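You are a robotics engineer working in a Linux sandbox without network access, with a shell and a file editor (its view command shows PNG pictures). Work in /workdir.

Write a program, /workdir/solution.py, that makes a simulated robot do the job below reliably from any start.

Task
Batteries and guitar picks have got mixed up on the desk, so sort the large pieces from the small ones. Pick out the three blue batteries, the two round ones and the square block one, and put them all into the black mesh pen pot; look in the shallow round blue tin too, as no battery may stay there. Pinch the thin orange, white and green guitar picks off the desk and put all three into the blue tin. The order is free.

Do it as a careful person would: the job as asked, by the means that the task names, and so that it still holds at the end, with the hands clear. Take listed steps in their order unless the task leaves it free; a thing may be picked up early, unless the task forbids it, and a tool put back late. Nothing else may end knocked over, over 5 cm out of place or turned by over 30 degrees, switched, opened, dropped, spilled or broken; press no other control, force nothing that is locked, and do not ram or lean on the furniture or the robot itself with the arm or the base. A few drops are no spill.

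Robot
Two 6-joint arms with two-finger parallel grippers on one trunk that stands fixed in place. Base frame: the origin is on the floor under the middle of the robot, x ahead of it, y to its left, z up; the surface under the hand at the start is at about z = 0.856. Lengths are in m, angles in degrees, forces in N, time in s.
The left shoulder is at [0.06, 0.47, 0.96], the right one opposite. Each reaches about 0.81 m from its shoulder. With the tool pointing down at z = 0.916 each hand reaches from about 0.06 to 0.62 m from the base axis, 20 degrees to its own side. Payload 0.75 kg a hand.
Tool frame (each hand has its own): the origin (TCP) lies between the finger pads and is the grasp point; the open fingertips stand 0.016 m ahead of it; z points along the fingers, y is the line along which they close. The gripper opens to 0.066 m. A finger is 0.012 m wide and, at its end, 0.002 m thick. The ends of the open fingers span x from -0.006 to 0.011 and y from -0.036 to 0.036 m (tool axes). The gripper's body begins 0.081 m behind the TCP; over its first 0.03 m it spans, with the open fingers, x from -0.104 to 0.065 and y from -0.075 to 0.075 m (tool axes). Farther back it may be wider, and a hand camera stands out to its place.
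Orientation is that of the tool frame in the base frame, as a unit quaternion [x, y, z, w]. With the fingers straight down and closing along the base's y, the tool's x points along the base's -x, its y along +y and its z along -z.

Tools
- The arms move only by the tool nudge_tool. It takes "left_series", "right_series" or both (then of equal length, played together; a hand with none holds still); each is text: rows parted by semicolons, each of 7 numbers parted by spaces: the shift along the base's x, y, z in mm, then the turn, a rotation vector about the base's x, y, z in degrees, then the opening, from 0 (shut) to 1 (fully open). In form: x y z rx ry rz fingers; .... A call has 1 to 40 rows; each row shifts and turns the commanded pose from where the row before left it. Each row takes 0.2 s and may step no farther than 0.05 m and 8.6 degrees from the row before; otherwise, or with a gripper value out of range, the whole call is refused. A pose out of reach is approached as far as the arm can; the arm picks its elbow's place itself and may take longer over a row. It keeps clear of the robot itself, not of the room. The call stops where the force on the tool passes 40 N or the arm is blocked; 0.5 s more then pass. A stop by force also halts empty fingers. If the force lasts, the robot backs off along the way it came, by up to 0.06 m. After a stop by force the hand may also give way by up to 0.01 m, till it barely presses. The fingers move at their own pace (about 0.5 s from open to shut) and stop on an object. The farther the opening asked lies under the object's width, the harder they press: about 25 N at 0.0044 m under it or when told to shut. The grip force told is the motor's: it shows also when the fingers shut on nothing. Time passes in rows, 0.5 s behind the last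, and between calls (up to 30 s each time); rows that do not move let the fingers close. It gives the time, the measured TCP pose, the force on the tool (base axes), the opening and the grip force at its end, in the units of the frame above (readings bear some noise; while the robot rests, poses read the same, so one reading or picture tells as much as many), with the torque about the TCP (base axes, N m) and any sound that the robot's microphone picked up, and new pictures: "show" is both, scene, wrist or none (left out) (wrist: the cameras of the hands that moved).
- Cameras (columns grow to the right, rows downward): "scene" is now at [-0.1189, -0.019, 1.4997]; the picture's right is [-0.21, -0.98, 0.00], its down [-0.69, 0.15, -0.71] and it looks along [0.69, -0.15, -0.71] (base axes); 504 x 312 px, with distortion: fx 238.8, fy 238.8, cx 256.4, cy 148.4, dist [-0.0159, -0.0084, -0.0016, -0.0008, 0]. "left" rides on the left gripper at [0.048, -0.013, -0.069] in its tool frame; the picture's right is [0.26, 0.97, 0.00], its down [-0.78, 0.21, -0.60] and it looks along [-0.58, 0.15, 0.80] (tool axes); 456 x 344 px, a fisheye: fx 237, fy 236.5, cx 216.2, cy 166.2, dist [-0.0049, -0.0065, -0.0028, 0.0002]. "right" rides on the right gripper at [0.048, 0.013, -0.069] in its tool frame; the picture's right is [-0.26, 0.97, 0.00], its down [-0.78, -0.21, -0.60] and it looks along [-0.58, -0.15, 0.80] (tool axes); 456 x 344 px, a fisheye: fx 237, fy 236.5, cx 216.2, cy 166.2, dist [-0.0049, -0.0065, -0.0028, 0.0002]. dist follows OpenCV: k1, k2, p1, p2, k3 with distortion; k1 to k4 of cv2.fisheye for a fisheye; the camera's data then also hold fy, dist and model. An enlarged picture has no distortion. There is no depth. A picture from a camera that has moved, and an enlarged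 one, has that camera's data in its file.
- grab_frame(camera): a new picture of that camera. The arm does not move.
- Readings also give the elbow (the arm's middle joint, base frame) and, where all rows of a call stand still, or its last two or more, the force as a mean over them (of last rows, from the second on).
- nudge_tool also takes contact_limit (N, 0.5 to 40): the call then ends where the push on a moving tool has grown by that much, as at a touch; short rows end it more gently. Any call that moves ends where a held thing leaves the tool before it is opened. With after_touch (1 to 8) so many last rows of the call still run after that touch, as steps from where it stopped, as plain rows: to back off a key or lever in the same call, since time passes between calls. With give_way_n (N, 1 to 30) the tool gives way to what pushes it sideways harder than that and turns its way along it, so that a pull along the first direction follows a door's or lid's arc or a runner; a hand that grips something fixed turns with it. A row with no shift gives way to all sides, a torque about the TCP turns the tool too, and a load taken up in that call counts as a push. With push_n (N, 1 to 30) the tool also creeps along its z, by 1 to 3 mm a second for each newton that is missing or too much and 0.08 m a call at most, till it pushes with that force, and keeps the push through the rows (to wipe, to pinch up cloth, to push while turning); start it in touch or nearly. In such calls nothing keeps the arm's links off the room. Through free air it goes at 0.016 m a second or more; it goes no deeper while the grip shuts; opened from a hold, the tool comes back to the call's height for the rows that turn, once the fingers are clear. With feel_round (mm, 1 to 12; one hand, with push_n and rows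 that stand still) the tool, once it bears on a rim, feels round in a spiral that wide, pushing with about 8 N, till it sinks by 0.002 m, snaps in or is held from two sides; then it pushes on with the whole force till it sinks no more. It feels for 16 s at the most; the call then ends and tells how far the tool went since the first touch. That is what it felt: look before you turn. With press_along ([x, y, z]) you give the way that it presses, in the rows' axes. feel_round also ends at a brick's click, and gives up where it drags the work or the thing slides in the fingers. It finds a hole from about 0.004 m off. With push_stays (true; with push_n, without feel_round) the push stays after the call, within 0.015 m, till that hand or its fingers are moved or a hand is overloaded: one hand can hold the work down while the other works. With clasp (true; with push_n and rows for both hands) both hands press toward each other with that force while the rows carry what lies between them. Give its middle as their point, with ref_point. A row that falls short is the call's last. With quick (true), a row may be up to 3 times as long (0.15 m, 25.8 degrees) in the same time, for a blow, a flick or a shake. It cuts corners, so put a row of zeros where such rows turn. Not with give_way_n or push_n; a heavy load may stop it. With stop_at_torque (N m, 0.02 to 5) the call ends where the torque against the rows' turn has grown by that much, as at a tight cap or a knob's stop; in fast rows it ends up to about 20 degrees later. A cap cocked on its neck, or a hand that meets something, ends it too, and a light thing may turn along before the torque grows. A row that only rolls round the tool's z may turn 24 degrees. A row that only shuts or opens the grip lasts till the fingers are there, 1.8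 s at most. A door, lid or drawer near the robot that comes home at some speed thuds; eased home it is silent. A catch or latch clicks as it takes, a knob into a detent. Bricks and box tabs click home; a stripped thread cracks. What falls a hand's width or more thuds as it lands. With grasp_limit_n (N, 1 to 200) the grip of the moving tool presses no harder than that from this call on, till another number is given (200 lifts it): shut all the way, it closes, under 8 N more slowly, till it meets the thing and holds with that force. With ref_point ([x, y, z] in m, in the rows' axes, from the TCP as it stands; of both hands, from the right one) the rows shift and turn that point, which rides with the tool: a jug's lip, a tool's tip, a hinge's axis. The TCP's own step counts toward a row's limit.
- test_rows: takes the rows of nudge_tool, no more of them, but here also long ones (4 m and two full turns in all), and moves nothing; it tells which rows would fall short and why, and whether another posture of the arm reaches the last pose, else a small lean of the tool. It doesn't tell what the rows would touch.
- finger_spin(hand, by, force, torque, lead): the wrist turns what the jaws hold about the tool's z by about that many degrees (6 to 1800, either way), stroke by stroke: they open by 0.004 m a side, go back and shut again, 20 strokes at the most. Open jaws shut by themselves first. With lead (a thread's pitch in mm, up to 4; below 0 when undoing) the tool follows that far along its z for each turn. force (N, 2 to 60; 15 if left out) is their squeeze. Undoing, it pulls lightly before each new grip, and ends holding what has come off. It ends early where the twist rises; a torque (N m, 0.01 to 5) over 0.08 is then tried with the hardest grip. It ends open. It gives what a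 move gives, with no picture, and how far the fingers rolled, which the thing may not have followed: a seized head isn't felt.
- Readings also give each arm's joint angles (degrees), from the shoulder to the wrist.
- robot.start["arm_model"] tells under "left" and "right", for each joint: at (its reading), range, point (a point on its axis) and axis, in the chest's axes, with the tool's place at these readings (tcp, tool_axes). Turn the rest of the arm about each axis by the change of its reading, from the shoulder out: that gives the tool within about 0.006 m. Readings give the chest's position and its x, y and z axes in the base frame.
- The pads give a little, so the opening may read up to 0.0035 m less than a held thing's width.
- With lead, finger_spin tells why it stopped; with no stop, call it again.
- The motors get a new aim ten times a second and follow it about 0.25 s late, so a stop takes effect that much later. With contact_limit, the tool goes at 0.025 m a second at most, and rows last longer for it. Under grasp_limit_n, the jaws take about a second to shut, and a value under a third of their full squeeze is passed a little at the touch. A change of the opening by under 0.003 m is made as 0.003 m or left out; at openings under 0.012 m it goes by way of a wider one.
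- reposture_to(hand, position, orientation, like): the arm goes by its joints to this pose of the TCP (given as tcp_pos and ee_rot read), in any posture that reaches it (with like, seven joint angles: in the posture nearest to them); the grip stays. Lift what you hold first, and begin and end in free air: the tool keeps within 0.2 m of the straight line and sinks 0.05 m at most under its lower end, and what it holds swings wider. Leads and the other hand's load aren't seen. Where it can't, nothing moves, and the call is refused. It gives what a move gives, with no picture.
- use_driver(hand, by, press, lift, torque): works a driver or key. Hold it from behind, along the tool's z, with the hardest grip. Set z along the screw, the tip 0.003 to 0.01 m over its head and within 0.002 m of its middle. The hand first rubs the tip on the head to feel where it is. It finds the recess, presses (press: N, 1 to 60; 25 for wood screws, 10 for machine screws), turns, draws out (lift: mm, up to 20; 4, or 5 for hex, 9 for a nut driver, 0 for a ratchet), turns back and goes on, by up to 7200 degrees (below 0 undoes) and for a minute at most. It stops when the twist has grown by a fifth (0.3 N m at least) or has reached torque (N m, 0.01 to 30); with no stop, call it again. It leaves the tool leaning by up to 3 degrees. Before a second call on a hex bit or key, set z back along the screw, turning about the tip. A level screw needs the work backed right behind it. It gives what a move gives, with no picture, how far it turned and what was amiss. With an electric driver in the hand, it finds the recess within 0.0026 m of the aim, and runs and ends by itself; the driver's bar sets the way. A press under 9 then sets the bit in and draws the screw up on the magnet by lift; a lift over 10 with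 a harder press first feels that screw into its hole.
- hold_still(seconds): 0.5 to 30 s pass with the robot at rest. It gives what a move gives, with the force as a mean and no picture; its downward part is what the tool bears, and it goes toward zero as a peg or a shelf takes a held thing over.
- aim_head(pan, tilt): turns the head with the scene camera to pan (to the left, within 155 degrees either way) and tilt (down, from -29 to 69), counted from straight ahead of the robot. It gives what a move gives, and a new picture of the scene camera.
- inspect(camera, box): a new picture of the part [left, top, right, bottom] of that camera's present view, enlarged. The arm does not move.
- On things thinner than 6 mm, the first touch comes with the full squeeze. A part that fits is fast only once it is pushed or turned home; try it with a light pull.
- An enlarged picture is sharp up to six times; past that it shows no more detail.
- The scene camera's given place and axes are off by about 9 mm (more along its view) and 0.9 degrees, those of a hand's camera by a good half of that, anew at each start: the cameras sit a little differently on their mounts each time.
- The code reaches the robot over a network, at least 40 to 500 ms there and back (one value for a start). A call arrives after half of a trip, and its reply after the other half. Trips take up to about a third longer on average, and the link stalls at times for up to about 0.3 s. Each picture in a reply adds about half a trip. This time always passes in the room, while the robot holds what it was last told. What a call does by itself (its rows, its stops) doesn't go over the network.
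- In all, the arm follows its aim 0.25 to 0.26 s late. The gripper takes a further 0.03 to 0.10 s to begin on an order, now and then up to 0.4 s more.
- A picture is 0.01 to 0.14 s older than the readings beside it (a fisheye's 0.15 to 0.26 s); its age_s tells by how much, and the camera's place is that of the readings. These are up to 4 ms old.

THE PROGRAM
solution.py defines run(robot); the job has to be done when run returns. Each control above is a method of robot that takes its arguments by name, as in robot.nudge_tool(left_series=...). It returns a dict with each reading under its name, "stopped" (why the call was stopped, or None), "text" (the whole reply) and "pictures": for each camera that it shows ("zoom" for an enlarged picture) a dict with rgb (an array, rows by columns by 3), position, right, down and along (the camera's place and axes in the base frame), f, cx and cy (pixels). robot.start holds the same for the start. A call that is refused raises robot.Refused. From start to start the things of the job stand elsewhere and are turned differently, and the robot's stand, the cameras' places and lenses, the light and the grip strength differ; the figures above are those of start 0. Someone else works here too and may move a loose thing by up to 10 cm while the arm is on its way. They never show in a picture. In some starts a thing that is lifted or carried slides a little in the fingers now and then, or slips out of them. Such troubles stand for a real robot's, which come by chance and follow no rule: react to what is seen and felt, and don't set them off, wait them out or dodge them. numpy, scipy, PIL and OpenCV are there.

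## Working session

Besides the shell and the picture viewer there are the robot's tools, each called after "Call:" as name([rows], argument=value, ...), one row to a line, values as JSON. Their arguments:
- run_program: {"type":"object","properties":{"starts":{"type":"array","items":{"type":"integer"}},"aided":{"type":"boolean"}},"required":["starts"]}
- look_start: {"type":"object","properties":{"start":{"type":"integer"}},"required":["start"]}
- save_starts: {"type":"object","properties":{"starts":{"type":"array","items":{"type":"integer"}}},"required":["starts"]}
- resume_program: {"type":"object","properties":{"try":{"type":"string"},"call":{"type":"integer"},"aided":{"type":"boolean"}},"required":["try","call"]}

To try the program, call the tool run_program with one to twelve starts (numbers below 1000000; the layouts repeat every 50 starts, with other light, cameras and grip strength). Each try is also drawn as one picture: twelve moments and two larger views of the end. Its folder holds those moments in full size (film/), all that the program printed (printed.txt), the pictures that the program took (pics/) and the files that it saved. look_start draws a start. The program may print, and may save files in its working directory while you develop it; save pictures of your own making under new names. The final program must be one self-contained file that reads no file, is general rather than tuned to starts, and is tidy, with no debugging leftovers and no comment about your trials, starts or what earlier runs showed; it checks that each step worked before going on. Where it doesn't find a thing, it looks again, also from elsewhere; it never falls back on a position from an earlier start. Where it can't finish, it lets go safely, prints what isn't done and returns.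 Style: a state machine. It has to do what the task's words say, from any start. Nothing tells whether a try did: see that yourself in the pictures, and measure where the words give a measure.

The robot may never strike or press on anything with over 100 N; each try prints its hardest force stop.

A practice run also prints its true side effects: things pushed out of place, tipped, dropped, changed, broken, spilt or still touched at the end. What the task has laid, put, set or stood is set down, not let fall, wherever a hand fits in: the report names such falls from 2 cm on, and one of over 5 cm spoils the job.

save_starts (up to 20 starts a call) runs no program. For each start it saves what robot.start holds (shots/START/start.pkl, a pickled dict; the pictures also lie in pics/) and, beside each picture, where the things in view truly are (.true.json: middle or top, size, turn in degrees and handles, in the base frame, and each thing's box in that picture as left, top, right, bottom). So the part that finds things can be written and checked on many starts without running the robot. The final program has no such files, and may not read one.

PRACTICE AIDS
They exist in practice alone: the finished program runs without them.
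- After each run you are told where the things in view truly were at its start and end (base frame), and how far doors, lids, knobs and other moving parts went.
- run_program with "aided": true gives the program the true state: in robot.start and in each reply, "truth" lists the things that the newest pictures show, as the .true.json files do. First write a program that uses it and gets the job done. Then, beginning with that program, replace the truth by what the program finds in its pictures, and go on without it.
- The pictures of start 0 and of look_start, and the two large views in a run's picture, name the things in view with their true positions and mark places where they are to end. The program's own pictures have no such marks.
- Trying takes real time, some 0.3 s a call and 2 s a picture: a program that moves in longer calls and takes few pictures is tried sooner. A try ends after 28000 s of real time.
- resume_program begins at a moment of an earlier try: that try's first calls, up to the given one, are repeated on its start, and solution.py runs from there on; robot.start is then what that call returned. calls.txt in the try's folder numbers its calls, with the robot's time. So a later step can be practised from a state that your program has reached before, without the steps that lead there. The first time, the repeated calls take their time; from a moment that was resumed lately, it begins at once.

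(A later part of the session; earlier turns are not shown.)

Call:
run_program(starts=[1,2,4,5,6,7], aided=true)

```text
start 1: the program ran to its end; ended at 63 s after 39 calls; force stops 0; side effects: none; picture: runs/009_start1/film.png
truly, at the start (base frame, m): aa battery middle [0.43, -0.05, 0.867], turned -90.0 degrees; pen pot middle [0.545, -0.05, 0.905], turned -90.0 degrees; aa battery middle [0.429, -0.379, 0.863], turned 18.0 degrees; block battery middle [0.475, 0.125, 0.88], turned -77.0 degrees; guitar pick middle [0.529, 0.03, 0.857], turned -91.0 degrees; pick tin middle [0.43, -0.05, 0.867], turned -90.0 degrees; guitar pick middle [0.401, -0.254, 0.857], turned -105.0 degrees; guitar pick middle [0.515, -0.124, 0.857], turned 59.0 degrees; Space key middle [0.587, 0.51, 0.873], slid to -0.0 (shut 0.0, open 0.003); right Alt key middle [0.589, 0.44, 0.873], slid to -0.0 (shut 0.0, open 0.003); Sys key middle [0.589, 0.416, 0.873], slid to -0.0 (shut 0.0, open 0.003); Menu key middle [0.59, 0.393, 0.873], slid to -0.0 (shut 0.0, open 0.003); M key middle [0.607, 0.475, 0.873], slid to -0.0 (shut 0.0, open 0.003); N key middle [0.606, 0.494, 0.873], slid to -0.0 (shut 0.0, open 0.003); comma key middle [0.607, 0.457, 0.873], slid to -0.0 (shut 0.0, open 0.003); B key middle [0.606, 0.513, 0.873], slid to -0.0 (shut 0.0, open 0.003)
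truly, at the end (base frame, m): aa battery middle [0.43, -0.05, 0.867], turned -90.0 degrees; pen pot middle [0.545, -0.05, 0.905], turned -90.0 degrees; aa battery middle [0.429, -0.379, 0.863], turned 18.0 degrees; block battery middle [0.475, 0.125, 0.88], turned -77.0 degrees; guitar pick middle [0.529, 0.03, 0.857], turned -91.0 degrees; pick tin middle [0.43, -0.05, 0.867], turned -90.0 degrees; guitar pick middle [0.401, -0.254, 0.857], turned -105.0 degrees; guitar pick middle [0.515, -0.124, 0.857], turned 59.0 degrees; right Alt key middle [0.589, 0.44, 0.873], slid to -0.0 (shut 0.0, open 0.003); Sys key middle [0.589, 0.416, 0.873], slid to -0.0 (shut 0.0, open 0.003); Space key middle [0.587, 0.51, 0.873], slid to -0.0 (shut 0.0, open 0.003); Menu key middle [0.59, 0.393, 0.873], slid to -0.0 (shut 0.0, open 0.003); right Shift key middle [0.609, 0.384, 0.873], slid to -0.0 (shut 0.0, open 0.003); Enter key middle [0.628, 0.379, 0.873], slid to -0.0 (shut 0.0, open 0.003); computer keyboard middle [0.633, 0.428, 0.863], turned -88.0 degrees; desk down button middle [0.296, -0.185, 0.819], slid to -0.0 (shut 0.0, open 0.002)
truly, parts that move: Space key slides from 0 (shut) to 3 (open) mm: -0 at the start, -0 to -0 on the way, -0 at the end; right Alt key slides from 0 (shut) to 3 (open) mm: -0 at the start, -0 to -0 on the way, -0 at the end; Sys key slides from 0 (shut) to 3 (open) mm: -0 at the start, -0 to -0 on the way, -0 at the end; Menu key slides from 0 (shut) to 3 (open) mm: -0 at the start, -0 to -0 on the way, -0 at the end; M key slides from 0 (shut) to 3 (open) mm: -0 at the start, -0 to -0 on the way, -0 at the end; N key slides from 0 (shut) to 3 (open) mm: -0 at the start, -0 to -0 on the way, -0 at the end; comma key slides from 0 (shut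) to 3 (open) mm: -0 at the start, -0 to -0 on the way, -0 at the end; B key slides from 0 (shut) to 3 (open) mm: -0 at the start, -0 to -0 on the way, -0 at the end
, 0.36, -0.15, -0.75, 0.08] 
J l -1 q [-42.5  73.6  74.3   1.1  84.3 -12.6] dq [-3. -5. -5. -5. -5. -5.] lag [-0.15, 0.69, 1.44, 0.39, -0.41, -0.25] 
J l go q [-44.4  55.9  58.6   0.5  41.3  -0.7] dq [ -1.9 -17.7 -15.8  -0.6 -43.   11.9] lag [-0.06, 0.14, 1.49, 0.52, -0.6, -0.81] 
  fix n=98 tip=[509.1  16.  174.3] slope=[-43.5   3.2] yaw=-46.0 dp=[  3.1 -19.1  -9.2] dR=[ 3.5 -1.1 -2.4]
J l +1 q [-41.4  60.9  63.6   5.5  46.3   4.3] dq [3. 5. 5. 5. 5. 5.] lag [-0.26, -1.72, 1.04, -0.27, -1.15, -0.05] 
J l -1 q [-44.4  55.9  58.6   0.5  41.3  -0.7] dq [-3. -5. -5. -5. -5. -5.] lag [0.04, 0.08, 1.26, 0.21, -0.35, 0.07] 
J l +1 q [-41.4  60.9  63.6   5.5  46.3   4.3] dq [3. 5. 5. 5. 5. 5.] lag [-0.14, -2.2, -0.09, -0.33, -0.63, 0.03] 
J l -1 q [-44.4  55.9  58.6   0.5  41.3  -0.7] dq [-3. -5. -5. -5. -5. -5.] lag [-0.17, 0.26, 1.37, 0.4, -0.55, -0.2] 
J l park q [-4.2 95.1 88.3  0.  96.8 -4.2] dq [40.2 39.2 29.8 -0.5 55.5 -3.6] lag [-0.08, -0.77, -0.32, -0.02, -0.22, 0.15] 
J r go q [42.5 73.6 74.3 -1.1 84.3 12.6] dq [ 33.9 -22.7 -21.3   0.1  -4.6  10.5] lag [-0.38, 0.78, 0.87, 0.58, 0.29, -0.35] 
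  fix n=189 tip=[ 357.3 -220.2  175.8] slope=[-3.2  2.6] yaw=23.4 dp=[  0.6 -16.4  -2.8] dR=[ 1.4  2.1 -6.5]
J r +1 q [39.5 78.6 79.3  3.9 89.3 17.6] dq [-3.  5.  5.  5.  5.  5.] lag [-0.23, -0.9, -0.12, 0.43, 0.15, -0.41] 
J r -1 q [42.5 73.6 74.3 -1.1 84.3 12.6] dq [ 3. -5. -5. -5. -5. -5.] lag [-0.62, 0.99, 1.07, 0.69, 0.24, -0.49] 
J r +1 q [39.5 78.6 79.3  3.9 89.3 17.6] dq [-3.  5.  5.  5.  5.  5.] lag [-0.57, -0.83, 0.07, 0.62, -0.04, -0.87] 
J r -1 q [42.5 73.6 74.3 -1.1 84.3 12.6] dq [ 3. -5. -5. -5. -5. -5.] lag [-0.64, 0.6, 0.47, 0.85, 0.5, -0.49] 
J r go q [44.4 55.9 58.6 -0.5 41.3  0.7] dq [  1.9 -17.7 -15.8   0.6 -43.  -11.9] lag [-0.4, 0.62, 1.43, 1.57, -0.13, -1.44] 
  fix n=112 tip=[508.6 -59.2 183. ] slope=[-44.    6.5] yaw=39.4 dp=[  3.9 -23.1  -5. ] dR=[ 3.7  4.7 -5. ]
J r +1 q [41.4 60.9 63.6  4.5 46.3  5.7] dq [-3.  5.  5.  5.  5.  5.] lag [-0.15, -1.7, 0.37, 1.11, -0.3, -1.45] 
J r -1 q [44.4 55.9 58.6 -0.5 41.3  0.7] dq [ 3. -5. -5. -5. -5. -5.] lag [-0.41, 0.51, 1.23, 1.22, 0.03, -1.16] 
J r +1 q [41.4 60.9 63.6  4.5 46.3  5.7] dq [-3.  5.  5.  5.  5.  5.] lag [-0.22, -1.77, 0.29, 1.23, -0.1, -1.44] 
J r -1 q [44.4 55.9 58.6 -0.5 41.3  0.7] dq [ 3. -5. -5. -5. -5. -5.] lag [-0.43, 0.59, 1.55, 1.49, -0.01, -1.28] 
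J r park q [ 4.2 95.1 88.3  0.  96.8  4.2] dq [-40.2  39.2  29.8   0.5  55.5   3.6] lag [-0.49, -0.65, -0.69, 0.83, 0.33, -0.51]

start 2: the program ran to its end; ended at 67 s after 39 calls; force stops 0; side effects: none; picture: runs/009_start2/film.png
truly, at the start (base frame, m): aa battery middle [0.43, 0.0, 0.867], turned -90.0 degrees; pen pot middle [0.545, 0.0, 0.905], turned -90.0 degrees; aa battery middle [0.421, -0.296, 0.863], turned 91.0 degrees; block battery middle [0.504, 0.184, 0.88], turned -82.0 degrees; guitar pick middle [0.419, 0.186, 0.857], turned -4.0 degrees; pick tin middle [0.43, 0.0, 0.867], turned -90.0 degrees; guitar pick middle [0.339, -0.05, 0.857], turned -147.0 degrees; guitar pick middle [0.475, -0.085, 0.857], turned -32.0 degrees; desk down button middle [0.296, -0.135, 0.819], slid to -0.0 (shut 0.0, open 0.002); desk up button middle [0.296, -0.118, 0.819], slid to -0.0 (shut 0.0, open 0.002); desk 2 button middle [0.296, -0.101, 0.819], slid to -0.0 (shut 0.0, open 0.002); left click button middle [0.621, 0.097, 0.876], slid to -0.0 (shut 0.0, open 0.001); right click button middle [0.626, 0.061, 0.876], slid to -0.0 (shut 0.0, open 0.001); number pad comma key middle [0.594, 0.274, 0.873], slid to -0.0 (shut 0.0, open 0.003)
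truly, at the end (base frame, m): aa battery middle [0.43, 0.0, 0.867], turned -90.0 degrees; pen pot middle [0.545, 0.0, 0.905], turned -90.0 degrees; aa battery middle [0.421, -0.296, 0.863], turned 91.0 degrees; block battery middle [0.504, 0.184, 0.88], turned -82.0 degrees; guitar pick middle [0.419, 0.186, 0.857], turned -4.0 degrees; pick tin middle [0.43, 0.0, 0.867], turned -90.0 degrees; guitar pick middle [0.339, -0.05, 0.857], turned -147.0 degrees; guitar pick middle [0.475, -0.085, 0.857], turned -32.0 degrees; Space key middle [0.587, 0.56, 0.873], slid to -0.0 (shut 0.0, open 0.003); right Shift key middle [0.609, 0.434, 0.873], slid to -0.0 (shut 0.0, open 0.003); number pad 0 key middle [0.593, 0.321, 0.873], slid to -0.0 (shut 0.0, open 0.003); Enter key middle [0.628, 0.429, 0.873], slid to -0.0 (shut 0.0, open 0.003); number pad 1 key middle [0.612, 0.331, 0.873], slid to -0.0 (shut 0.0, open 0.003); computer keyboard middle [0.633, 0.478, 0.863], turned -89.0 degrees; number pad dot key middle [0.594, 0.293, 0.873], slid to -0.0 (shut 0.0, open 0.003); number pad 2 key middle [0.612, 0.312, 0.873], slid to -0.0 (shut 0.0, open 0.003)
truly, parts that move: desk down button slides from 0 (shut) to 2 (open) mm: -0 at the start, -0 to -0 on the way, -0 at the end; desk up button slides from 0 (shut) to 2 (open) mm: -0 at the start, -0 to -0 on the way, -0 at the end; desk 2 button slides from 0 (shut) to 2 (open) mm: -0 at the start, -0 to -0 on the way, -0 at the end; left click button slides from 0 (shut) to 1 (open) mm: -0 at the start, -0 to -0 on the way, -0 at the end; right click button slides from 0 (shut) to 1 (open) mm: -0 at the start, -0 to -0 on the way, -0 at the end; number pad comma key slides from 0 (shut) to 3 (open) mm: -0 at the start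, -0 to -0 on the way, -0 at the end; right Shift key slides from 0 (shut) to 3 (open) mm: -0 at the start, -0 to -0 on the way, -0 at the end; Enter key slides from 0 (shut) to 3 (open) mm: -0 at the start, -0 to -0 on the way, -0 at the end
.] lag [0.6, -0.79, -0.57, -1.15, 0.62, 0.8] 
J l -1 q [-42.5  73.6  74.3   1.1  84.3 -12.6] dq [-3. -5. -5. -5. -5. -5.] lag [0.42, 1.25, 0.66, -0.74, 1.02, 0.63] 
J l go q [-44.4  55.9  58.6   0.5  41.3  -0.7] dq [ -1.9 -17.7 -15.8  -0.6 -43.   11.9] lag [0.55, 1.28, 1.95, -2.09, 0.41, 1.78] 
  fix n=114 tip=[504.1  32.2 180.5] slope=[-43.8   4.1] yaw=-46.9 dp=[ 2.1 -6.9 -9.1] dR=[ 4.1 -2.8 -2.3]
J l +1 q [-41.4  60.9  63.6   5.5  46.3   4.3] dq [3. 5. 5. 5. 5. 5.] lag [0.6, -0.94, 1.01, -2.22, -0.31, 1.68] 
J l -1 q [-44.4  55.9  58.6   0.5  41.3  -0.7] dq [-3. -5. -5. -5. -5. -5.] lag [0.61, 0.7, 1.67, -1.86, 0.12, 1.86] 
J l +1 q [-41.4  60.9  63.6   5.5  46.3   4.3] dq [3. 5. 5. 5. 5. 5.] lag [0.69, -1.6, 0.24, -2.4, 0.06, 2.19] 
J l -1 q [-44.4  55.9  58.6   0.5  41.3  -0.7] dq [-3. -5. -5. -5. -5. -5.] lag [0.9, 0.77, 1.24, -2.33, 0.55, 2.4] 
J l park q [-4.2 95.1 88.3  0.  96.8 -4.2] dq [40.2 39.2 29.8 -0.5 55.5 -3.6] lag [1.55, -0.89, -1.02, -0.94, 0.43, 1.55] 
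J r go q [42.5 73.6 74.3 -1.1 84.3 12.6] dq [ 34.8 -22.8 -21.8   3.6  -3.9   5.7] lag [-0.84, 0.81, 1.14, 0.67, -0.11, -0.93] 
  fix n=152 tip=[ 356.3 -203.9  176.5] slope=[-4.5  5.5] yaw=29.6 dp=[-2.6  1.8 -0.8] dR=[ 4.3  2.6 -0.5]
J r +1 q [39.5 78.6 79.3  3.9 89.3 17.6] dq [-3.  5.  5.  5.  5.  5.] lag [-0.78, -0.93, 0.02, 0.51, -0.28, -1.09] 
J r -1 q [42.5 73.6 74.3 -1.1 84.3 12.6] dq [ 3. -5. -5. -5. -5. -5.] lag [-0.86, 0.37, 0.31, 0.77, 0.23, -0.84] 
J r +1 q [39.5 78.6 79.3  3.9 89.3 17.6] dq [-3.  5.  5.  5.  5.  5.] lag [-0.47, -0.91, -0.07, 0.52, -0.2, -0.66] 
J r -1 q [42.5 73.6 74.3 -1.1 84.3 12.6] dq [ 3. -5. -5. -5. -5. -5.] lag [-0.99, 0.94, 0.9, 0.82, 0.31, -0.72] 
J r go q [44.4 55.9 58.6 -0.5 41.3  0.7] dq [  1.9 -17.7 -15.8   0.6 -43.  -11.9] lag [-0.71, 0.53, 1.44, 2.17, 0.23, -2.1] 
  fix n=90 tip=[510.1 -51.7 184.9] slope=[-46.1   5.2] yaw=44.2 dp=[  4.7 -13.6  -1. ] dR=[ 4.2  2.1 -0.5]
J r +1 q [41.4 60.9 63.6  4.5 46.3  5.7] dq [-3.  5.  5.  5.  5.  5.] lag [-0.35, -1.34, 0.91, 1.5, -0.31, -1.71] 
J r -1 q [44.4 55.9 58.6 -0.5 41.3  0.7] dq [ 3. -5. -5. -5. -5. -5.] lag [-0.76, 1.16, 2.38, 2.15, -0.34, -1.92] 
J r +1 q [41.4 60.9 63.6  4.5 46.3  5.7] dq [-3.  5.  5.  5.  5.  5.] lag [-0.71, -1.46, 0.94, 1.91, -0.65, -1.93] 
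J r -1 q [44.4 55.9 58.6 -0.5 41.3  0.7] dq [ 3. -5. -5. -5. -5. -5.] lag [-0.73, 0.29, 1.14, 2.19, -0.03, -1.79] 
J r park q [ 4.2 95.1 88.3  0.  96.8  4.2] dq [-40.2  39.2  29.8   0.5  55.5   3.6] lag [-0.8, -0.55, -0.17, 0.95, 0.02, -0.92]

start 4: the program ran to its end; ended at 68 s after 39 calls; force stops 0; side effects: none; picture: runs/009_start4/film.png
truly, at the start (base frame, m): aa battery middle [0.43, -0.05, 0.867], turned -90.0 degrees; pen pot middle [0.495, 0.071, 0.905], turned -79.0 degrees; aa battery middle [0.443, -0.276, 0.863], turned -47.0 degrees; block battery middle [0.591, 0.119, 0.88], turned 74.0 degrees; guitar pick middle [0.457, 0.18, 0.857], turned 112.0 degrees; pick tin middle [0.43, -0.05, 0.867], turned -90.0 degrees; guitar pick middle [0.347, -0.232, 0.857], turned -12.0 degrees; guitar pick middle [0.532, -0.125, 0.857], turned 160.0 degrees; patch cable plug middle [0.613, -0.12, 0.862], turned 180.0 degrees; patch cable plug middle [0.613, -0.075, 0.862], turned -180.0 degrees; left click button middle [0.621, 0.047, 0.876], slid to -0.0 (shut 0.0, open 0.001); number pad comma key middle [0.594, 0.224, 0.873], slid to -0.0 (shut 0.0, open 0.003); right click button middle [0.626, 0.011, 0.876], slid to -0.0 (shut 0.0, open 0.001); number pad dot key middle [0.594, 0.243, 0.873], slid to -0.0 (shut 0.0, open 0.003); number pad Ent key middle [0.613, 0.224, 0.873], slid to -0.0 (shut 0.0, open 0.003)
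truly, at the end (base frame, m): aa battery middle [0.43, -0.05, 0.867], turned -90.0 degrees; pen pot middle [0.495, 0.071, 0.905], turned -79.0 degrees; aa battery middle [0.443, -0.276, 0.863], turned -47.0 degrees; block battery middle [0.591, 0.119, 0.88], turned 74.0 degrees; guitar pick middle [0.457, 0.18, 0.857], turned 112.0 degrees; pick tin middle [0.43, -0.05, 0.867], turned -90.0 degrees; guitar pick middle [0.347, -0.232, 0.857], turned -12.0 degrees; guitar pick middle [0.532, -0.125, 0.857], turned 160.0 degrees; right Alt key middle [0.589, 0.44, 0.873], slid to -0.0 (shut 0.0, open 0.003); Sys key middle [0.589, 0.416, 0.873], slid to -0.0 (shut 0.0, open 0.003); Space key middle [0.587, 0.51, 0.873], slid to -0.0 (shut 0.0, open 0.003); Menu key middle [0.59, 0.393, 0.873], slid to -0.0 (shut 0.0, open 0.003); right Ctrl key middle [0.591, 0.369, 0.873], slid to -0.0 (shut 0.0, open 0.003); N key middle [0.606, 0.494, 0.873], slid to -0.0 (shut 0.0, open 0.003); Left key middle [0.591, 0.342, 0.873], slid to -0.0 (shut 0.0, open 0.003); right Shift key middle [0.609, 0.384, 0.873], slid to -0.0 (shut 0.0, open 0.003)
truly, parts that move: left click button slides from 0 (shut) to 1 (open) mm: -0 at the start, -0 to -0 on the way, -0 at the end; number pad comma key slides from 0 (shut) to 3 (open) mm: -0 at the start, -0 to -0 on the way, -0 at the end; right click button slides from 0 (shut) to 1 (open) mm: -0 at the start, -0 to -0 on the way, -0 at the end; number pad dot key slides from 0 (shut) to 3 (open) mm: -0 at the start, -0 to -0 on the way, -0 at the end; number pad Ent key slides from 0 (shut) to 3 (open) mm: -0 at the start, -0 to -0 on the way, -0 at the end; Space key slides from 0 (shut) to 3 (open) mm: -0 at the start, -0 to -0 on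 the way, -0 at the end; right Alt key slides from 0 (shut) to 3 (open) mm: -0 at the start, -0 to -0 on the way, -0 at the end; Sys key slides from 0 (shut) to 3 (open) mm: -0 at the start, -0 to -0 on the way, -0 at the end
5. 5. 5.] lag [0.75, -0.95, -0.35, -1.21, 0.09, 0.67] 
J l -1 q [-42.5  73.6  74.3   1.1  84.3 -12.6] dq [-3. -5. -5. -5. -5. -5.] lag [0.88, 0.94, 1.03, -0.57, 0.18, 0.96] 
J l go q [-44.4  55.9  58.6   0.5  41.3  -0.7] dq [ -1.9 -17.7 -15.8  -0.6 -43.   11.9] lag [0.68, 0.47, 0.9, -2.25, 0.81, 1.93] 
  fix n=131 tip=[510.8  40.4 187.5] slope=[-44.   -2.9] yaw=-43.7 dp=[ 5.7  2.9 -0.7] dR=[-1.   1.9  0.8]
J l +1 q [-41.4  60.9  63.6   5.5  46.3   4.3] dq [3. 5. 5. 5. 5. 5.] lag [0.41, -1.84, -0.26, -2.27, 0.29, 1.76] 
J l -1 q [-44.4  55.9  58.6   0.5  41.3  -0.7] dq [-3. -5. -5. -5. -5. -5.] lag [0.76, 0.5, 1.0, -2.39, 0.53, 2.68] 
J l +1 q [-41.4  60.9  63.6   5.5  46.3   4.3] dq [3. 5. 5. 5. 5. 5.] lag [0.41, -1.41, 0.48, -2.18, -0.09, 1.98] 
J l -1 q [-44.4  55.9  58.6   0.5  41.3  -0.7] dq [-3. -5. -5. -5. -5. -5.] lag [0.89, 0.41, 1.06, -2.48, 0.28, 2.87] 
J l park q [-4.2 95.1 88.3  0.  96.8 -4.2] dq [40.2 39.2 29.8 -0.5 55.5 -3.6] lag [0.8, -1.12, -1.32, -0.95, 0.59, 0.91] 
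J r go q [42.5 73.6 74.3 -1.1 84.3 12.6] dq [ 37.9 -20.  -19.7  -1.8  -7.8   8.4] lag [-0.24, 1.09, 1.22, 0.61, 0.09, -0.07] 
  fix n=206 tip=[ 355.8 -209.3  183.1] slope=[-6.5 -1.3] yaw=29.1 dp=[ 0.6 -5.6  4.3] dR=[-0.7 -2.5 -0.7]
J r +1 q [39.5 78.6 79.3  3.9 89.3 17.6] dq [-3.  5.  5.  5.  5.  5.] lag [0.05, -0.8, -0.05, 0.42, -0.07, -0.49] 
J r -1 q [42.5 73.6 74.3 -1.1 84.3 12.6] dq [ 3. -5. -5. -5. -5. -5.] lag [-0.27, 1.08, 1.03, 0.82, 0.42, -0.0] 
J r +1 q [39.5 78.6 79.3  3.9 89.3 17.6] dq [-3.  5.  5.  5.  5.  5.] lag [0.22, -0.56, 0.41, 0.11, -0.41, -0.2] 
J r -1 q [42.5 73.6 74.3 -1.1 84.3 12.6] dq [ 3. -5. -5. -5. -5. -5.] lag [-0.5, 0.98, 1.05, 0.78, 0.46, -0.23] 
J r go q [44.4 55.9 58.6 -0.5 41.3  0.7] dq [  1.9 -17.7 -15.8   0.6 -43.  -11.9] lag [-0.42, 0.66, 1.5, 1.5, 0.03, -1.03] 
  fix n=95 tip=[501.8 -40.5 192.7] slope=[-46.8  -0.5] yaw=44.3 dp=[-2.6 -3.6  5.3] dR=[ 0.3 -2.1  0.1]
J r +1 q [41.4 60.9 63.6  4.5 46.3  5.7] dq [-3.  5.  5.  5.  5.  5.] lag [-0.15, -1.36, 0.85, 1.13, -0.72, -1.4] 
J r -1 q [44.4 55.9 58.6 -0.5 41.3  0.7] dq [ 3. -5. -5. -5. -5. -5.] lag [-0.64, 0.7, 1.74, 1.78, -0.36, -1.67] 
J r +1 q [41.4 60.9 63.6  4.5 46.3  5.7] dq [-3.  5.  5.  5.  5.  5.] lag [-0.3, -1.84, -0.03, 1.46, 0.14, -1.72] 
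J r -1 q [44.4 55.9 58.6 -0.5 41.3  0.7] dq [ 3. -5. -5. -5. -5. -5.] lag [-0.52, 0.69, 1.88, 1.65, -0.51, -1.49] 
J r park q [ 4.2 95.1 88.3  0.  96.8  4.2] dq [-40.2  39.2  29.8   0.5  55.5   3.6] lag [-0.49, -0.69, -0.92, 0.7, 0.3, -0.64]

start 5: the program ran to its end; ended at 64 s after 39 calls; force stops 0; side effects: none; picture: runs/009_start5/film.png
truly, at the start (base frame, m): aa battery middle [0.43, 0.05, 0.867], turned -90.0 degrees; pen pot middle [0.545, 0.05, 0.905], turned -90.0 degrees; aa battery middle [0.348, -0.079, 0.863], turned -136.0 degrees; block battery middle [0.523, 0.272, 0.88], turned -103.0 degrees; guitar pick middle [0.337, 0.129, 0.857], turned 160.0 degrees; pick tin middle [0.43, 0.05, 0.867], turned -90.0 degrees; guitar pick middle [0.323, -0.162, 0.857], turned 61.0 degrees; guitar pick middle [0.406, -0.097, 0.857], turned -2.0 degrees; left click button middle [0.621, 0.147, 0.876], slid to -0.0 (shut 0.0, open 0.001); patch cable plug middle [0.613, -0.02, 0.862], turned 180.0 degrees; right click button middle [0.626, 0.111, 0.876], slid to -0.0 (shut 0.0, open 0.001)
truly, at the end (base frame, m): aa battery middle [0.43, 0.05, 0.867], turned -90.0 degrees; pen pot middle [0.545, 0.05, 0.905], turned -90.0 degrees; aa battery middle [0.348, -0.079, 0.863], turned -136.0 degrees; block battery middle [0.523, 0.272, 0.88], turned -103.0 degrees; guitar pick middle [0.337, 0.129, 0.857], turned 160.0 degrees; pick tin middle [0.43, 0.05, 0.867], turned -90.0 degrees; guitar pick middle [0.323, -0.162, 0.857], turned 61.0 degrees; guitar pick middle [0.406, -0.097, 0.857], turned -2.0 degrees; right Shift key middle [0.609, 0.484, 0.873], slid to -0.0 (shut 0.0, open 0.003); Enter key middle [0.628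, 0.479, 0.873], slid to -0.0 (shut 0.0, open 0.003); Space key middle [0.587, 0.61, 0.873], slid to -0.0 (shut 0.0, open 0.003); computer keyboard middle [0.633, 0.528, 0.863], turned -88.0 degrees; Shift key middle [0.603, 0.719, 0.873], slid to -0.0 (shut 0.0, open 0.003)
truly, parts that move: left click button slides from 0 (shut) to 1 (open) mm: -0 at the start, -0 to -0 on the way, -0 at the end; right click button slides from 0 (shut) to 1 (open) mm: -0 at the start, -0 to -0 on the way, -0 at the end; right Shift key slides from 0 (shut) to 3 (open) mm: -0 at the start, -0 to -0 on the way, -0 at the end; number pad 0 key slides from 0 (shut) to 3 (open) mm: -0 at the start, -0 to -0 on the way, -0 at the end; Space key slides from 0 (shut) to 3 (open) mm: -0 at the start, -0 to -0 on the way, -0 at the end; Alt key slides from 0 (shut) to 3 (open) mm: -0 at the start, -0 to -0 on the way, -0 at the end; upper equaliser cut knob turns from -135 (shut) to 135 (open) degrees: -68 at the start, -68 to -68 on the way, -68 at the end; Enter key slides from 0 (shut) to 3 (open) mm: -0 at the start, -0 to -0 on the way, -0 at the end
 5.] lag [0.61, -1.09, -0.27, -1.25, -0.01, 0.55] 
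J l -1 q [-42.5  73.6  74.3   1.1  84.3 -12.6] dq [-3. -5. -5. -5. -5. -5.] lag [0.66, 1.01, 1.33, -0.66, -0.11, 0.99] 
J l go q [-44.4  55.9  58.6   0.5  41.3  -0.7] dq [ -1.9 -17.7 -15.8  -0.6 -43.   11.9] lag [0.72, 0.89, 2.04, -2.18, -0.55, 1.95] 
  fix n=146 tip=[499.1  38.3 182.8] slope=[-44.2   2. ] yaw=-45.6 dp=[-6.3 -0.1 -4.5] dR=[ 2.7 -1.1 -1.1]
J l +1 q [-41.4  60.9  63.6   5.5  46.3   4.3] dq [3. 5. 5. 5. 5. 5.] lag [0.33, -1.55, 0.48, -1.91, -0.1, 1.24] 
J l -1 q [-44.4  55.9  58.6   0.5  41.3  -0.7] dq [-3. -5. -5. -5. -5. -5.] lag [0.67, 1.02, 2.09, -2.0, -0.52, 2.25] 
J l +1 q [-41.4  60.9  63.6   5.5  46.3   4.3] dq [3. 5. 5. 5. 5. 5.] lag [0.52, -1.37, 0.44, -2.47, 0.16, 1.79] 
J l -1 q [-44.4  55.9  58.6   0.5  41.3  -0.7] dq [-3. -5. -5. -5. -5. -5.] lag [0.76, 1.23, 2.44, -1.94, -0.32, 2.38] 
J l park q [-4.2 95.1 88.3  0.  96.8 -4.2] dq [40.2 39.2 29.8 -0.5 55.5 -3.6] lag [1.09, -0.8, -0.79, -0.96, 0.62, 1.31] 
J r go q [42.5 73.6 74.3 -1.1 84.3 12.6] dq [ 37.8 -21.6 -20.6  -0.4  -5.    4.8] lag [-0.69, 1.12, 0.91, 0.96, 0.53, -0.68] 
  fix n=153 tip=[ 352.7 -206.2  180.2] slope=[-3.9  1.6] yaw=33.1 dp=[-3.3 -0.8 -0.4] dR=[0.3 0.9 3.1]
J r +1 q [39.5 78.6 79.3  3.9 89.3 17.6] dq [-3.  5.  5.  5.  5.  5.] lag [-0.55, -0.62, -0.16, 0.72, 0.35, -0.96] 
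J r -1 q [42.5 73.6 74.3 -1.1 84.3 12.6] dq [ 3. -5. -5. -5. -5. -5.] lag [-0.7, 1.0, 0.77, 1.06, 0.51, -0.56] 
J r +1 q [39.5 78.6 79.3  3.9 89.3 17.6] dq [-3.  5.  5.  5.  5.  5.] lag [-0.46, -0.57, 0.09, 0.68, 0.3, -0.88] 
J r -1 q [42.5 73.6 74.3 -1.1 84.3 12.6] dq [ 3. -5. -5. -5. -5. -5.] lag [-0.8, 1.01, 0.78, 0.96, 0.56, -0.54] 
J r go q [44.4 55.9 58.6 -0.5 41.3  0.7] dq [  1.9 -17.7 -15.8   0.6 -43.  -11.9] lag [-0.59, 0.69, 1.18, 1.91, 0.54, -1.74] 
  fix n=121 tip=[503.1 -41.7 187.3] slope=[-44.4  -0.2] yaw=47.3 dp=[-1.5 -3.9 -1.7] dR=[-1.  -0.2  2.7]
J r +1 q [41.4 60.9 63.6  4.5 46.3  5.7] dq [-3.  5.  5.  5.  5.  5.] lag [-0.34, -1.49, 0.32, 1.65, -0.19, -1.78] 
J r -1 q [44.4 55.9 58.6 -0.5 41.3  0.7] dq [ 3. -5. -5. -5. -5. -5.] lag [-0.45, 0.65, 0.85, 2.08, 0.63, -1.83] 
J r +1 q [41.4 60.9 63.6  4.5 46.3  5.7] dq [-3.  5.  5.  5.  5.  5.] lag [-0.27, -1.62, 0.18, 1.27, 0.14, -1.22] 
J r -1 q [44.4 55.9 58.6 -0.5 41.3  0.7] dq [ 3. -5. -5. -5. -5. -5.] lag [-0.54, 0.68, 0.93, 1.86, 0.4, -1.71] 
J r park q [ 4.2 95.1 88.3  0.  96.8  4.2] dq [-40.2  39.2  29.8   0.5  55.5   3.6] lag [-0.98, -1.15, -1.51, 0.96, 1.0, -1.09]

start 6: the program ran to its end; ended at 67 s after 39 calls; force stops 0; side effects: none; picture: runs/009_start6/film.png
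truly, at the start (base frame, m): aa battery middle [0.43, 0.05, 0.867], turned -90.0 degrees; pen pot middle [0.545, 0.05, 0.905], turned -90.0 degrees; aa battery middle [0.504, -0.158, 0.863], turned -162.0 degrees; block battery middle [0.45, 0.117, 0.88], turned -158.0 degrees; guitar pick middle [0.323, 0.143, 0.857], turned -80.0 degrees; pick tin middle [0.43, 0.05, 0.867], turned -90.0 degrees; guitar pick middle [0.435, -0.084, 0.857], turned 114.0 degrees; guitar pick middle [0.582, -0.137, 0.857], turned 12.0 degrees
truly, at the end (base frame, m): aa battery middle [0.43, 0.05, 0.867], turned -90.0 degrees; pen pot middle [0.545, 0.05, 0.905], turned -90.0 degrees; aa battery middle [0.504, -0.158, 0.863], turned -162.0 degrees; block battery middle [0.45, 0.117, 0.88], turned -158.0 degrees; guitar pick middle [0.323, 0.143, 0.857], turned -80.0 degrees; pick tin middle [0.43, 0.05, 0.867], turned -90.0 degrees; guitar pick middle [0.435, -0.084, 0.857], turned 114.0 degrees; guitar pick middle [0.582, -0.137, 0.857], turned 12.0 degrees; Sys key middle [0.589, 0.516, 0.873], slid to -0.0 (shut 0.0, open 0.003); right Alt key middle [0.589, 0.539, 0.873], slid to -0.0 (shut 0.0, open 0.003); number pad 0 key middle [0.593, 0.371, 0.873], slid to -0.0 (shut 0.0, open 0.003); right Shift key middle [0.609, 0.484, 0.873], slid to -0.0 (shut 0.0, open 0.003); Enter key middle [0.628, 0.479, 0.873], slid to -0.0 (shut 0.0, open 0.003); Space key middle [0.587, 0.61, 0.873], slid to -0.0 (shut 0.0, open 0.003); backslash key middle [0.647, 0.473, 0.873], slid to -0.0 (shut 0.0, open 0.003); computer keyboard middle [0.633, 0.528, 0.863], turned -89.0 degrees
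truly, parts that move: right Ctrl key slides from 0 (shut) to 3 (open) mm: -0 at the start, -0 to -0 on the way, -0 at the end; right Shift key slides from 0 (shut) to 3 (open) mm: -0 at the start, -0 to -0 on the way, -0 at the end; number pad 0 key slides from 0 (shut) to 3 (open) mm: -0 at the start, -0 to -0 on the way, -0 at the end; Space key slides from 0 (shut) to 3 (open) mm: -0 at the start, -0 to -0 on the way, -0 at the end; Enter key slides from 0 (shut) to 3 (open) mm: -0 at the start, -0 to -0 on the way, -0 at the end; backslash key slides from 0 (shut) to 3 (open) mm: -0 at the start, -0 to -0 on the way, -0 at the end; Back key slides from 0 (shut) to 3 (open) mm: -0 at the start, -0 to -0 on the way, -0 at the end; Sys key slides from 0 (shut) to 3 (open) mm: -0 at the start, -0 to -0 on the way, -0 at the end
ag [0.6, -0.78, -0.04, -1.15, 0.11, 0.65] 
J l -1 q [-42.5  73.6  74.3   1.1  84.3 -12.6] dq [-3. -5. -5. -5. -5. -5.] lag [0.61, 0.98, 0.96, -0.86, 0.14, 0.81] 
J l go q [-44.4  55.9  58.6   0.5  41.3  -0.7] dq [ -1.9 -17.7 -15.8  -0.6 -43.   11.9] lag [0.64, 0.59, 1.25, -1.97, 0.08, 1.75] 
  fix n=143 tip=[491.   32.3 193.3] slope=[-46.7  -5.5] yaw=-39.7 dp=[-14.8  -4.9   4.8] dR=[-4.7  1.9  4.9]
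J l +1 q [-41.4  60.9  63.6   5.5  46.3   4.3] dq [3. 5. 5. 5. 5. 5.] lag [0.5, -1.63, 0.13, -2.17, 0.44, 1.87] 
J l -1 q [-44.4  55.9  58.6   0.5  41.3  -0.7] dq [-3. -5. -5. -5. -5. -5.] lag [0.95, 0.99, 1.81, -2.59, -0.0, 3.15] 
J l +1 q [-41.4  60.9  63.6   5.5  46.3   4.3] dq [3. 5. 5. 5. 5. 5.] lag [0.9, -1.6, 0.88, -2.77, -0.81, 2.48] 
J l -1 q [-44.4  55.9  58.6   0.5  41.3  -0.7] dq [-3. -5. -5. -5. -5. -5.] lag [0.76, 0.83, 1.38, -2.31, 0.24, 2.7] 
J l park q [-4.2 95.1 88.3  0.  96.8 -4.2] dq [40.2 39.2 29.8 -0.5 55.5 -3.6] lag [1.57, -0.88, -0.72, -1.07, 0.48, 1.67] 
J r go q [42.5 73.6 74.3 -1.1 84.3 12.6] dq [ 36.2 -21.4 -20.6  -0.   -3.    5. ] lag [-0.6, 0.8, 0.37, 0.75, 0.59, -0.69] 
  fix n=159 tip=[ 346.6 -211.6  181.6] slope=[-2.8  2.6] yaw=31.4 dp=[-11.1  -7.7   0.3] dR=[0.7 2.7 1.3]
J r +1 q [39.5 78.6 79.3  3.9 89.3 17.6] dq [-3.  5.  5.  5.  5.  5.] lag [-0.26, -0.91, -0.42, 0.47, 0.29, -0.53] 
J r -1 q [42.5 73.6 74.3 -1.1 84.3 12.6] dq [ 3. -5. -5. -5. -5. -5.] lag [-0.42, 0.76, 0.39, 0.87, 0.59, -0.05] 
J r +1 q [39.5 78.6 79.3  3.9 89.3 17.6] dq [-3.  5.  5.  5.  5.  5.] lag [-0.26, -0.85, -0.38, 0.47, 0.32, -0.66] 
J r -1 q [42.5 73.6 74.3 -1.1 84.3 12.6] dq [ 3. -5. -5. -5. -5. -5.] lag [-0.48, 0.65, 0.44, 0.98, 0.63, -0.11] 
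J r go q [44.4 55.9 58.6 -0.5 41.3  0.7] dq [  1.9 -17.7 -15.8   0.6 -43.  -11.9] lag [-0.32, 1.03, 1.71, 1.2, -0.31, -0.61] 
  fix n=101 tip=[497.6 -46.9 181.2] slope=[-44.6   1.1] yaw=44.8 dp=[ -6.4 -10.1  -9.5] dR=[-0.4  1.   0.7]
J r +1 q [41.4 60.9 63.6  4.5 46.3  5.7] dq [-3.  5.  5.  5.  5.  5.] lag [-0.1, -1.38, 0.93, 1.18, -0.22, -1.28] 
J r -1 q [44.4 55.9 58.6 -0.5 41.3  0.7] dq [ 3. -5. -5. -5. -5. -5.] lag [-0.61, 0.57, 1.11, 2.17, 0.44, -1.38] 
J r +1 q [41.4 60.9 63.6  4.5 46.3  5.7] dq [-3.  5.  5.  5.  5.  5.] lag [-0.29, -1.64, 0.37, 1.27, -0.29, -1.42] 
J r -1 q [44.4 55.9 58.6 -0.5 41.3  0.7] dq [ 3. -5. -5. -5. -5. -5.] lag [-0.59, 0.36, 0.69, 1.62, 0.36, -1.37] 
J r park q [ 4.2 95.1 88.3  0.  96.8  4.2] dq [-40.2  39.2  29.8   0.5  55.5   3.6] lag [-0.63, -1.09, -0.86, 0.73, 0.3, -0.77]

start 7: the program ran to its end; ended at 66 s after 39 calls; force stops 0; side effects: none; picture: runs/009_start7/film.png
truly, at the start (base frame, m): aa battery middle [0.43, 0.0, 0.867], turned -90.0 degrees; pen pot middle [0.481, 0.124, 0.905], turned -3.0 degrees; aa battery middle [0.493, -0.295, 0.863], turned -97.0 degrees; block battery middle [0.44, 0.208, 0.88], turned 37.0 degrees; guitar pick middle [0.353, -0.014, 0.857], turned 40.0 degrees; pick tin middle [0.43, 0.0, 0.867], turned -90.0 degrees; guitar pick middle [0.333, -0.144, 0.857], turned 95.0 degrees; guitar pick middle [0.506, -0.137, 0.857], turned 163.0 degrees; left click button middle [0.621, 0.097, 0.876], slid to -0.0 (shut 0.0, open 0.001); right click button middle [0.626, 0.061, 0.876], slid to -0.0 (shut 0.0, open 0.001); patch cable plug middle [0.613, -0.07, 0.862], turned 180.0 degrees
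truly, at the end (base frame, m): aa battery middle [0.43, 0.0, 0.867], turned -90.0 degrees; pen pot middle [0.481, 0.124, 0.905], turned -3.0 degrees; aa battery middle [0.493, -0.295, 0.863], turned -97.0 degrees; block battery middle [0.44, 0.208, 0.88], turned 37.0 degrees; guitar pick middle [0.353, -0.014, 0.857], turned 40.0 degrees; pick tin middle [0.43, 0.0, 0.867], turned -90.0 degrees; guitar pick middle [0.333, -0.144, 0.857], turned 95.0 degrees; guitar pick middle [0.506, -0.137, 0.857], turned 163.0 degrees; Space key middle [0.587, 0.56, 0.873], slid to -0.0 (shut 0.0, open 0.003); right Shift key middle [0.609, 0.434, 0.873], slid to -0.0 (shut 0.0, open 0.003); Enter key middle [0.628, 0.429, 0.873], slid to -0.0 (shut 0.0, open 0.003); computer keyboard middle [0.633, 0.478, 0.863], turned -89.0 degrees; desk down button middle [0.296, -0.135, 0.819], slid to -0.0 (shut 0.0, open 0.002); piano keyboard middle [0.519, 0.5, 0.723], turned -90.0 degrees
truly, parts that move: left click button slides from 0 (shut) to 1 (open) mm: -0 at the start, -0 to -0 on the way, -0 at the end; right click button slides from 0 (shut) to 1 (open) mm: -0 at the start, -0 to -0 on the way, -0 at the end; Space key slides from 0 (shut) to 3 (open) mm: -0 at the start, -0 to -0 on the way, -0 at the end; right Shift key slides from 0 (shut) to 3 (open) mm: -0 at the start, -0 to -0 on the way, -0 at the end; Enter key slides from 0 (shut) to 3 (open) mm: -0 at the start, -0 to -0 on the way, -0 at the end; number pad 0 key slides from 0 (shut) to 3 (open) mm: -0 at the start, -0 to -0 on the way, -0 at the end; Back key slides from 0 (shut) to 3 (open) mm: -0 at the start, -0 to -0 on the way, -0 at the end; upper equaliser mid knob turns from -135 (shut) to 135 (open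) degrees: 0 at the start, 0 to 0 on the way, 0 at the end
5.] lag [0.77, -0.67, 0.12, -1.05, -0.16, 0.81] 
J l -1 q [-42.5  73.6  74.3   1.1  84.3 -12.6] dq [-3. -5. -5. -5. -5. -5.] lag [0.8, 1.24, 0.95, -0.72, 0.61, 1.0] 
J l go q [-44.4  55.9  58.6   0.5  41.3  -0.7] dq [ -1.9 -17.7 -15.8  -0.6 -43.   11.9] lag [0.89, 0.85, 1.12, -2.49, 0.55, 2.35] 
  fix n=161 tip=[514.2  30.  187.2] slope=[-44.2  -1.3] yaw=-44.5 dp=[ 8.4 -9.1 -3.9] dR=[0.3 1.1 0.1]
J l +1 q [-41.4  60.9  63.6   5.5  46.3   4.3] dq [3. 5. 5. 5. 5. 5.] lag [0.49, -1.48, 0.28, -2.16, -0.24, 1.72] 
J l -1 q [-44.4  55.9  58.6   0.5  41.3  -0.7] dq [-3. -5. -5. -5. -5. -5.] lag [0.66, 0.84, 1.2, -2.2, 0.36, 1.99] 
J l +1 q [-41.4  60.9  63.6   5.5  46.3   4.3] dq [3. 5. 5. 5. 5. 5.] lag [0.61, -1.39, 0.05, -2.4, 0.58, 2.14] 
J l -1 q [-44.4  55.9  58.6   0.5  41.3  -0.7] dq [-3. -5. -5. -5. -5. -5.] lag [0.73, 0.94, 1.26, -2.22, 0.33, 2.35] 
J l park q [-4.2 95.1 88.3  0.  96.8 -4.2] dq [40.2 39.2 29.8 -0.5 55.5 -3.6] lag [1.37, -0.62, -0.77, -1.06, 0.56, 1.47] 
J r go q [42.5 73.6 74.3 -1.1 84.3 12.6] dq [ 32.8 -23.1 -22.8   1.3  -3.    5.6] lag [-0.75, 1.0, 1.22, 0.81, 0.05, -0.73] 
  fix n=196 tip=[ 357.3 -224.2  182.6] slope=[-3.3  3.7] yaw=27.4 dp=[  0.  -18.6   4.4] dR=[ 2.   2.6 -2.5]
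J r +1 q [39.5 78.6 79.3  3.9 89.3 17.6] dq [-3.  5.  5.  5.  5.  5.] lag [-0.53, -0.85, 0.02, 0.52, -0.21, -0.97] 
J r -1 q [42.5 73.6 74.3 -1.1 84.3 12.6] dq [ 3. -5. -5. -5. -5. -5.] lag [-0.85, 0.81, 0.85, 0.86, 0.07, -0.47] 
J r +1 q [39.5 78.6 79.3  3.9 89.3 17.6] dq [-3.  5.  5.  5.  5.  5.] lag [-0.33, -0.78, 0.02, 0.37, -0.22, -0.4] 
J r -1 q [42.5 73.6 74.3 -1.1 84.3 12.6] dq [ 3. -5. -5. -5. -5. -5.] lag [-0.59, 0.96, 1.19, 0.8, -0.21, -0.57] 
J r go q [44.4 55.9 58.6 -0.5 41.3  0.7] dq [  1.9 -17.7 -15.8   0.6 -43.  -11.9] lag [-0.5, 0.59, 1.14, 1.59, 0.54, -1.34] 
  fix n=110 tip=[511.3 -61.1 189.7] slope=[-44.4   4.8] yaw=42.6 dp=[  6.6 -23.6   1.6] dR=[ 2.8  3.1 -1.7]
J r +1 q [41.4 60.9 63.6  4.5 46.3  5.7] dq [-3.  5.  5.  5.  5.  5.] lag [-0.09, -1.46, 0.51, 0.89, -0.33, -1.05] 
J r -1 q [44.4 55.9 58.6 -0.5 41.3  0.7] dq [ 3. -5. -5. -5. -5. -5.] lag [-0.7, 0.67, 1.39, 2.04, 0.28, -1.64] 
J r +1 q [41.4 60.9 63.6  4.5 46.3  5.7] dq [-3.  5.  5.  5.  5.  5.] lag [-0.3, -1.59, 0.59, 1.41, -0.64, -1.56] 
J r -1 q [44.4 55.9 58.6 -0.5 41.3  0.7] dq [ 3. -5. -5. -5. -5. -5.] lag [-0.55, 0.37, 1.3, 1.95, 0.17, -1.45] 
J r park q [ 4.2 95.1 88.3  0.  96.8  4.2] dq [-40.2  39.2  29.8   0.5  55.5   3.6] lag [-0.99, -1.2, -0.85, 0.94, -0.06, -1.11]
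```

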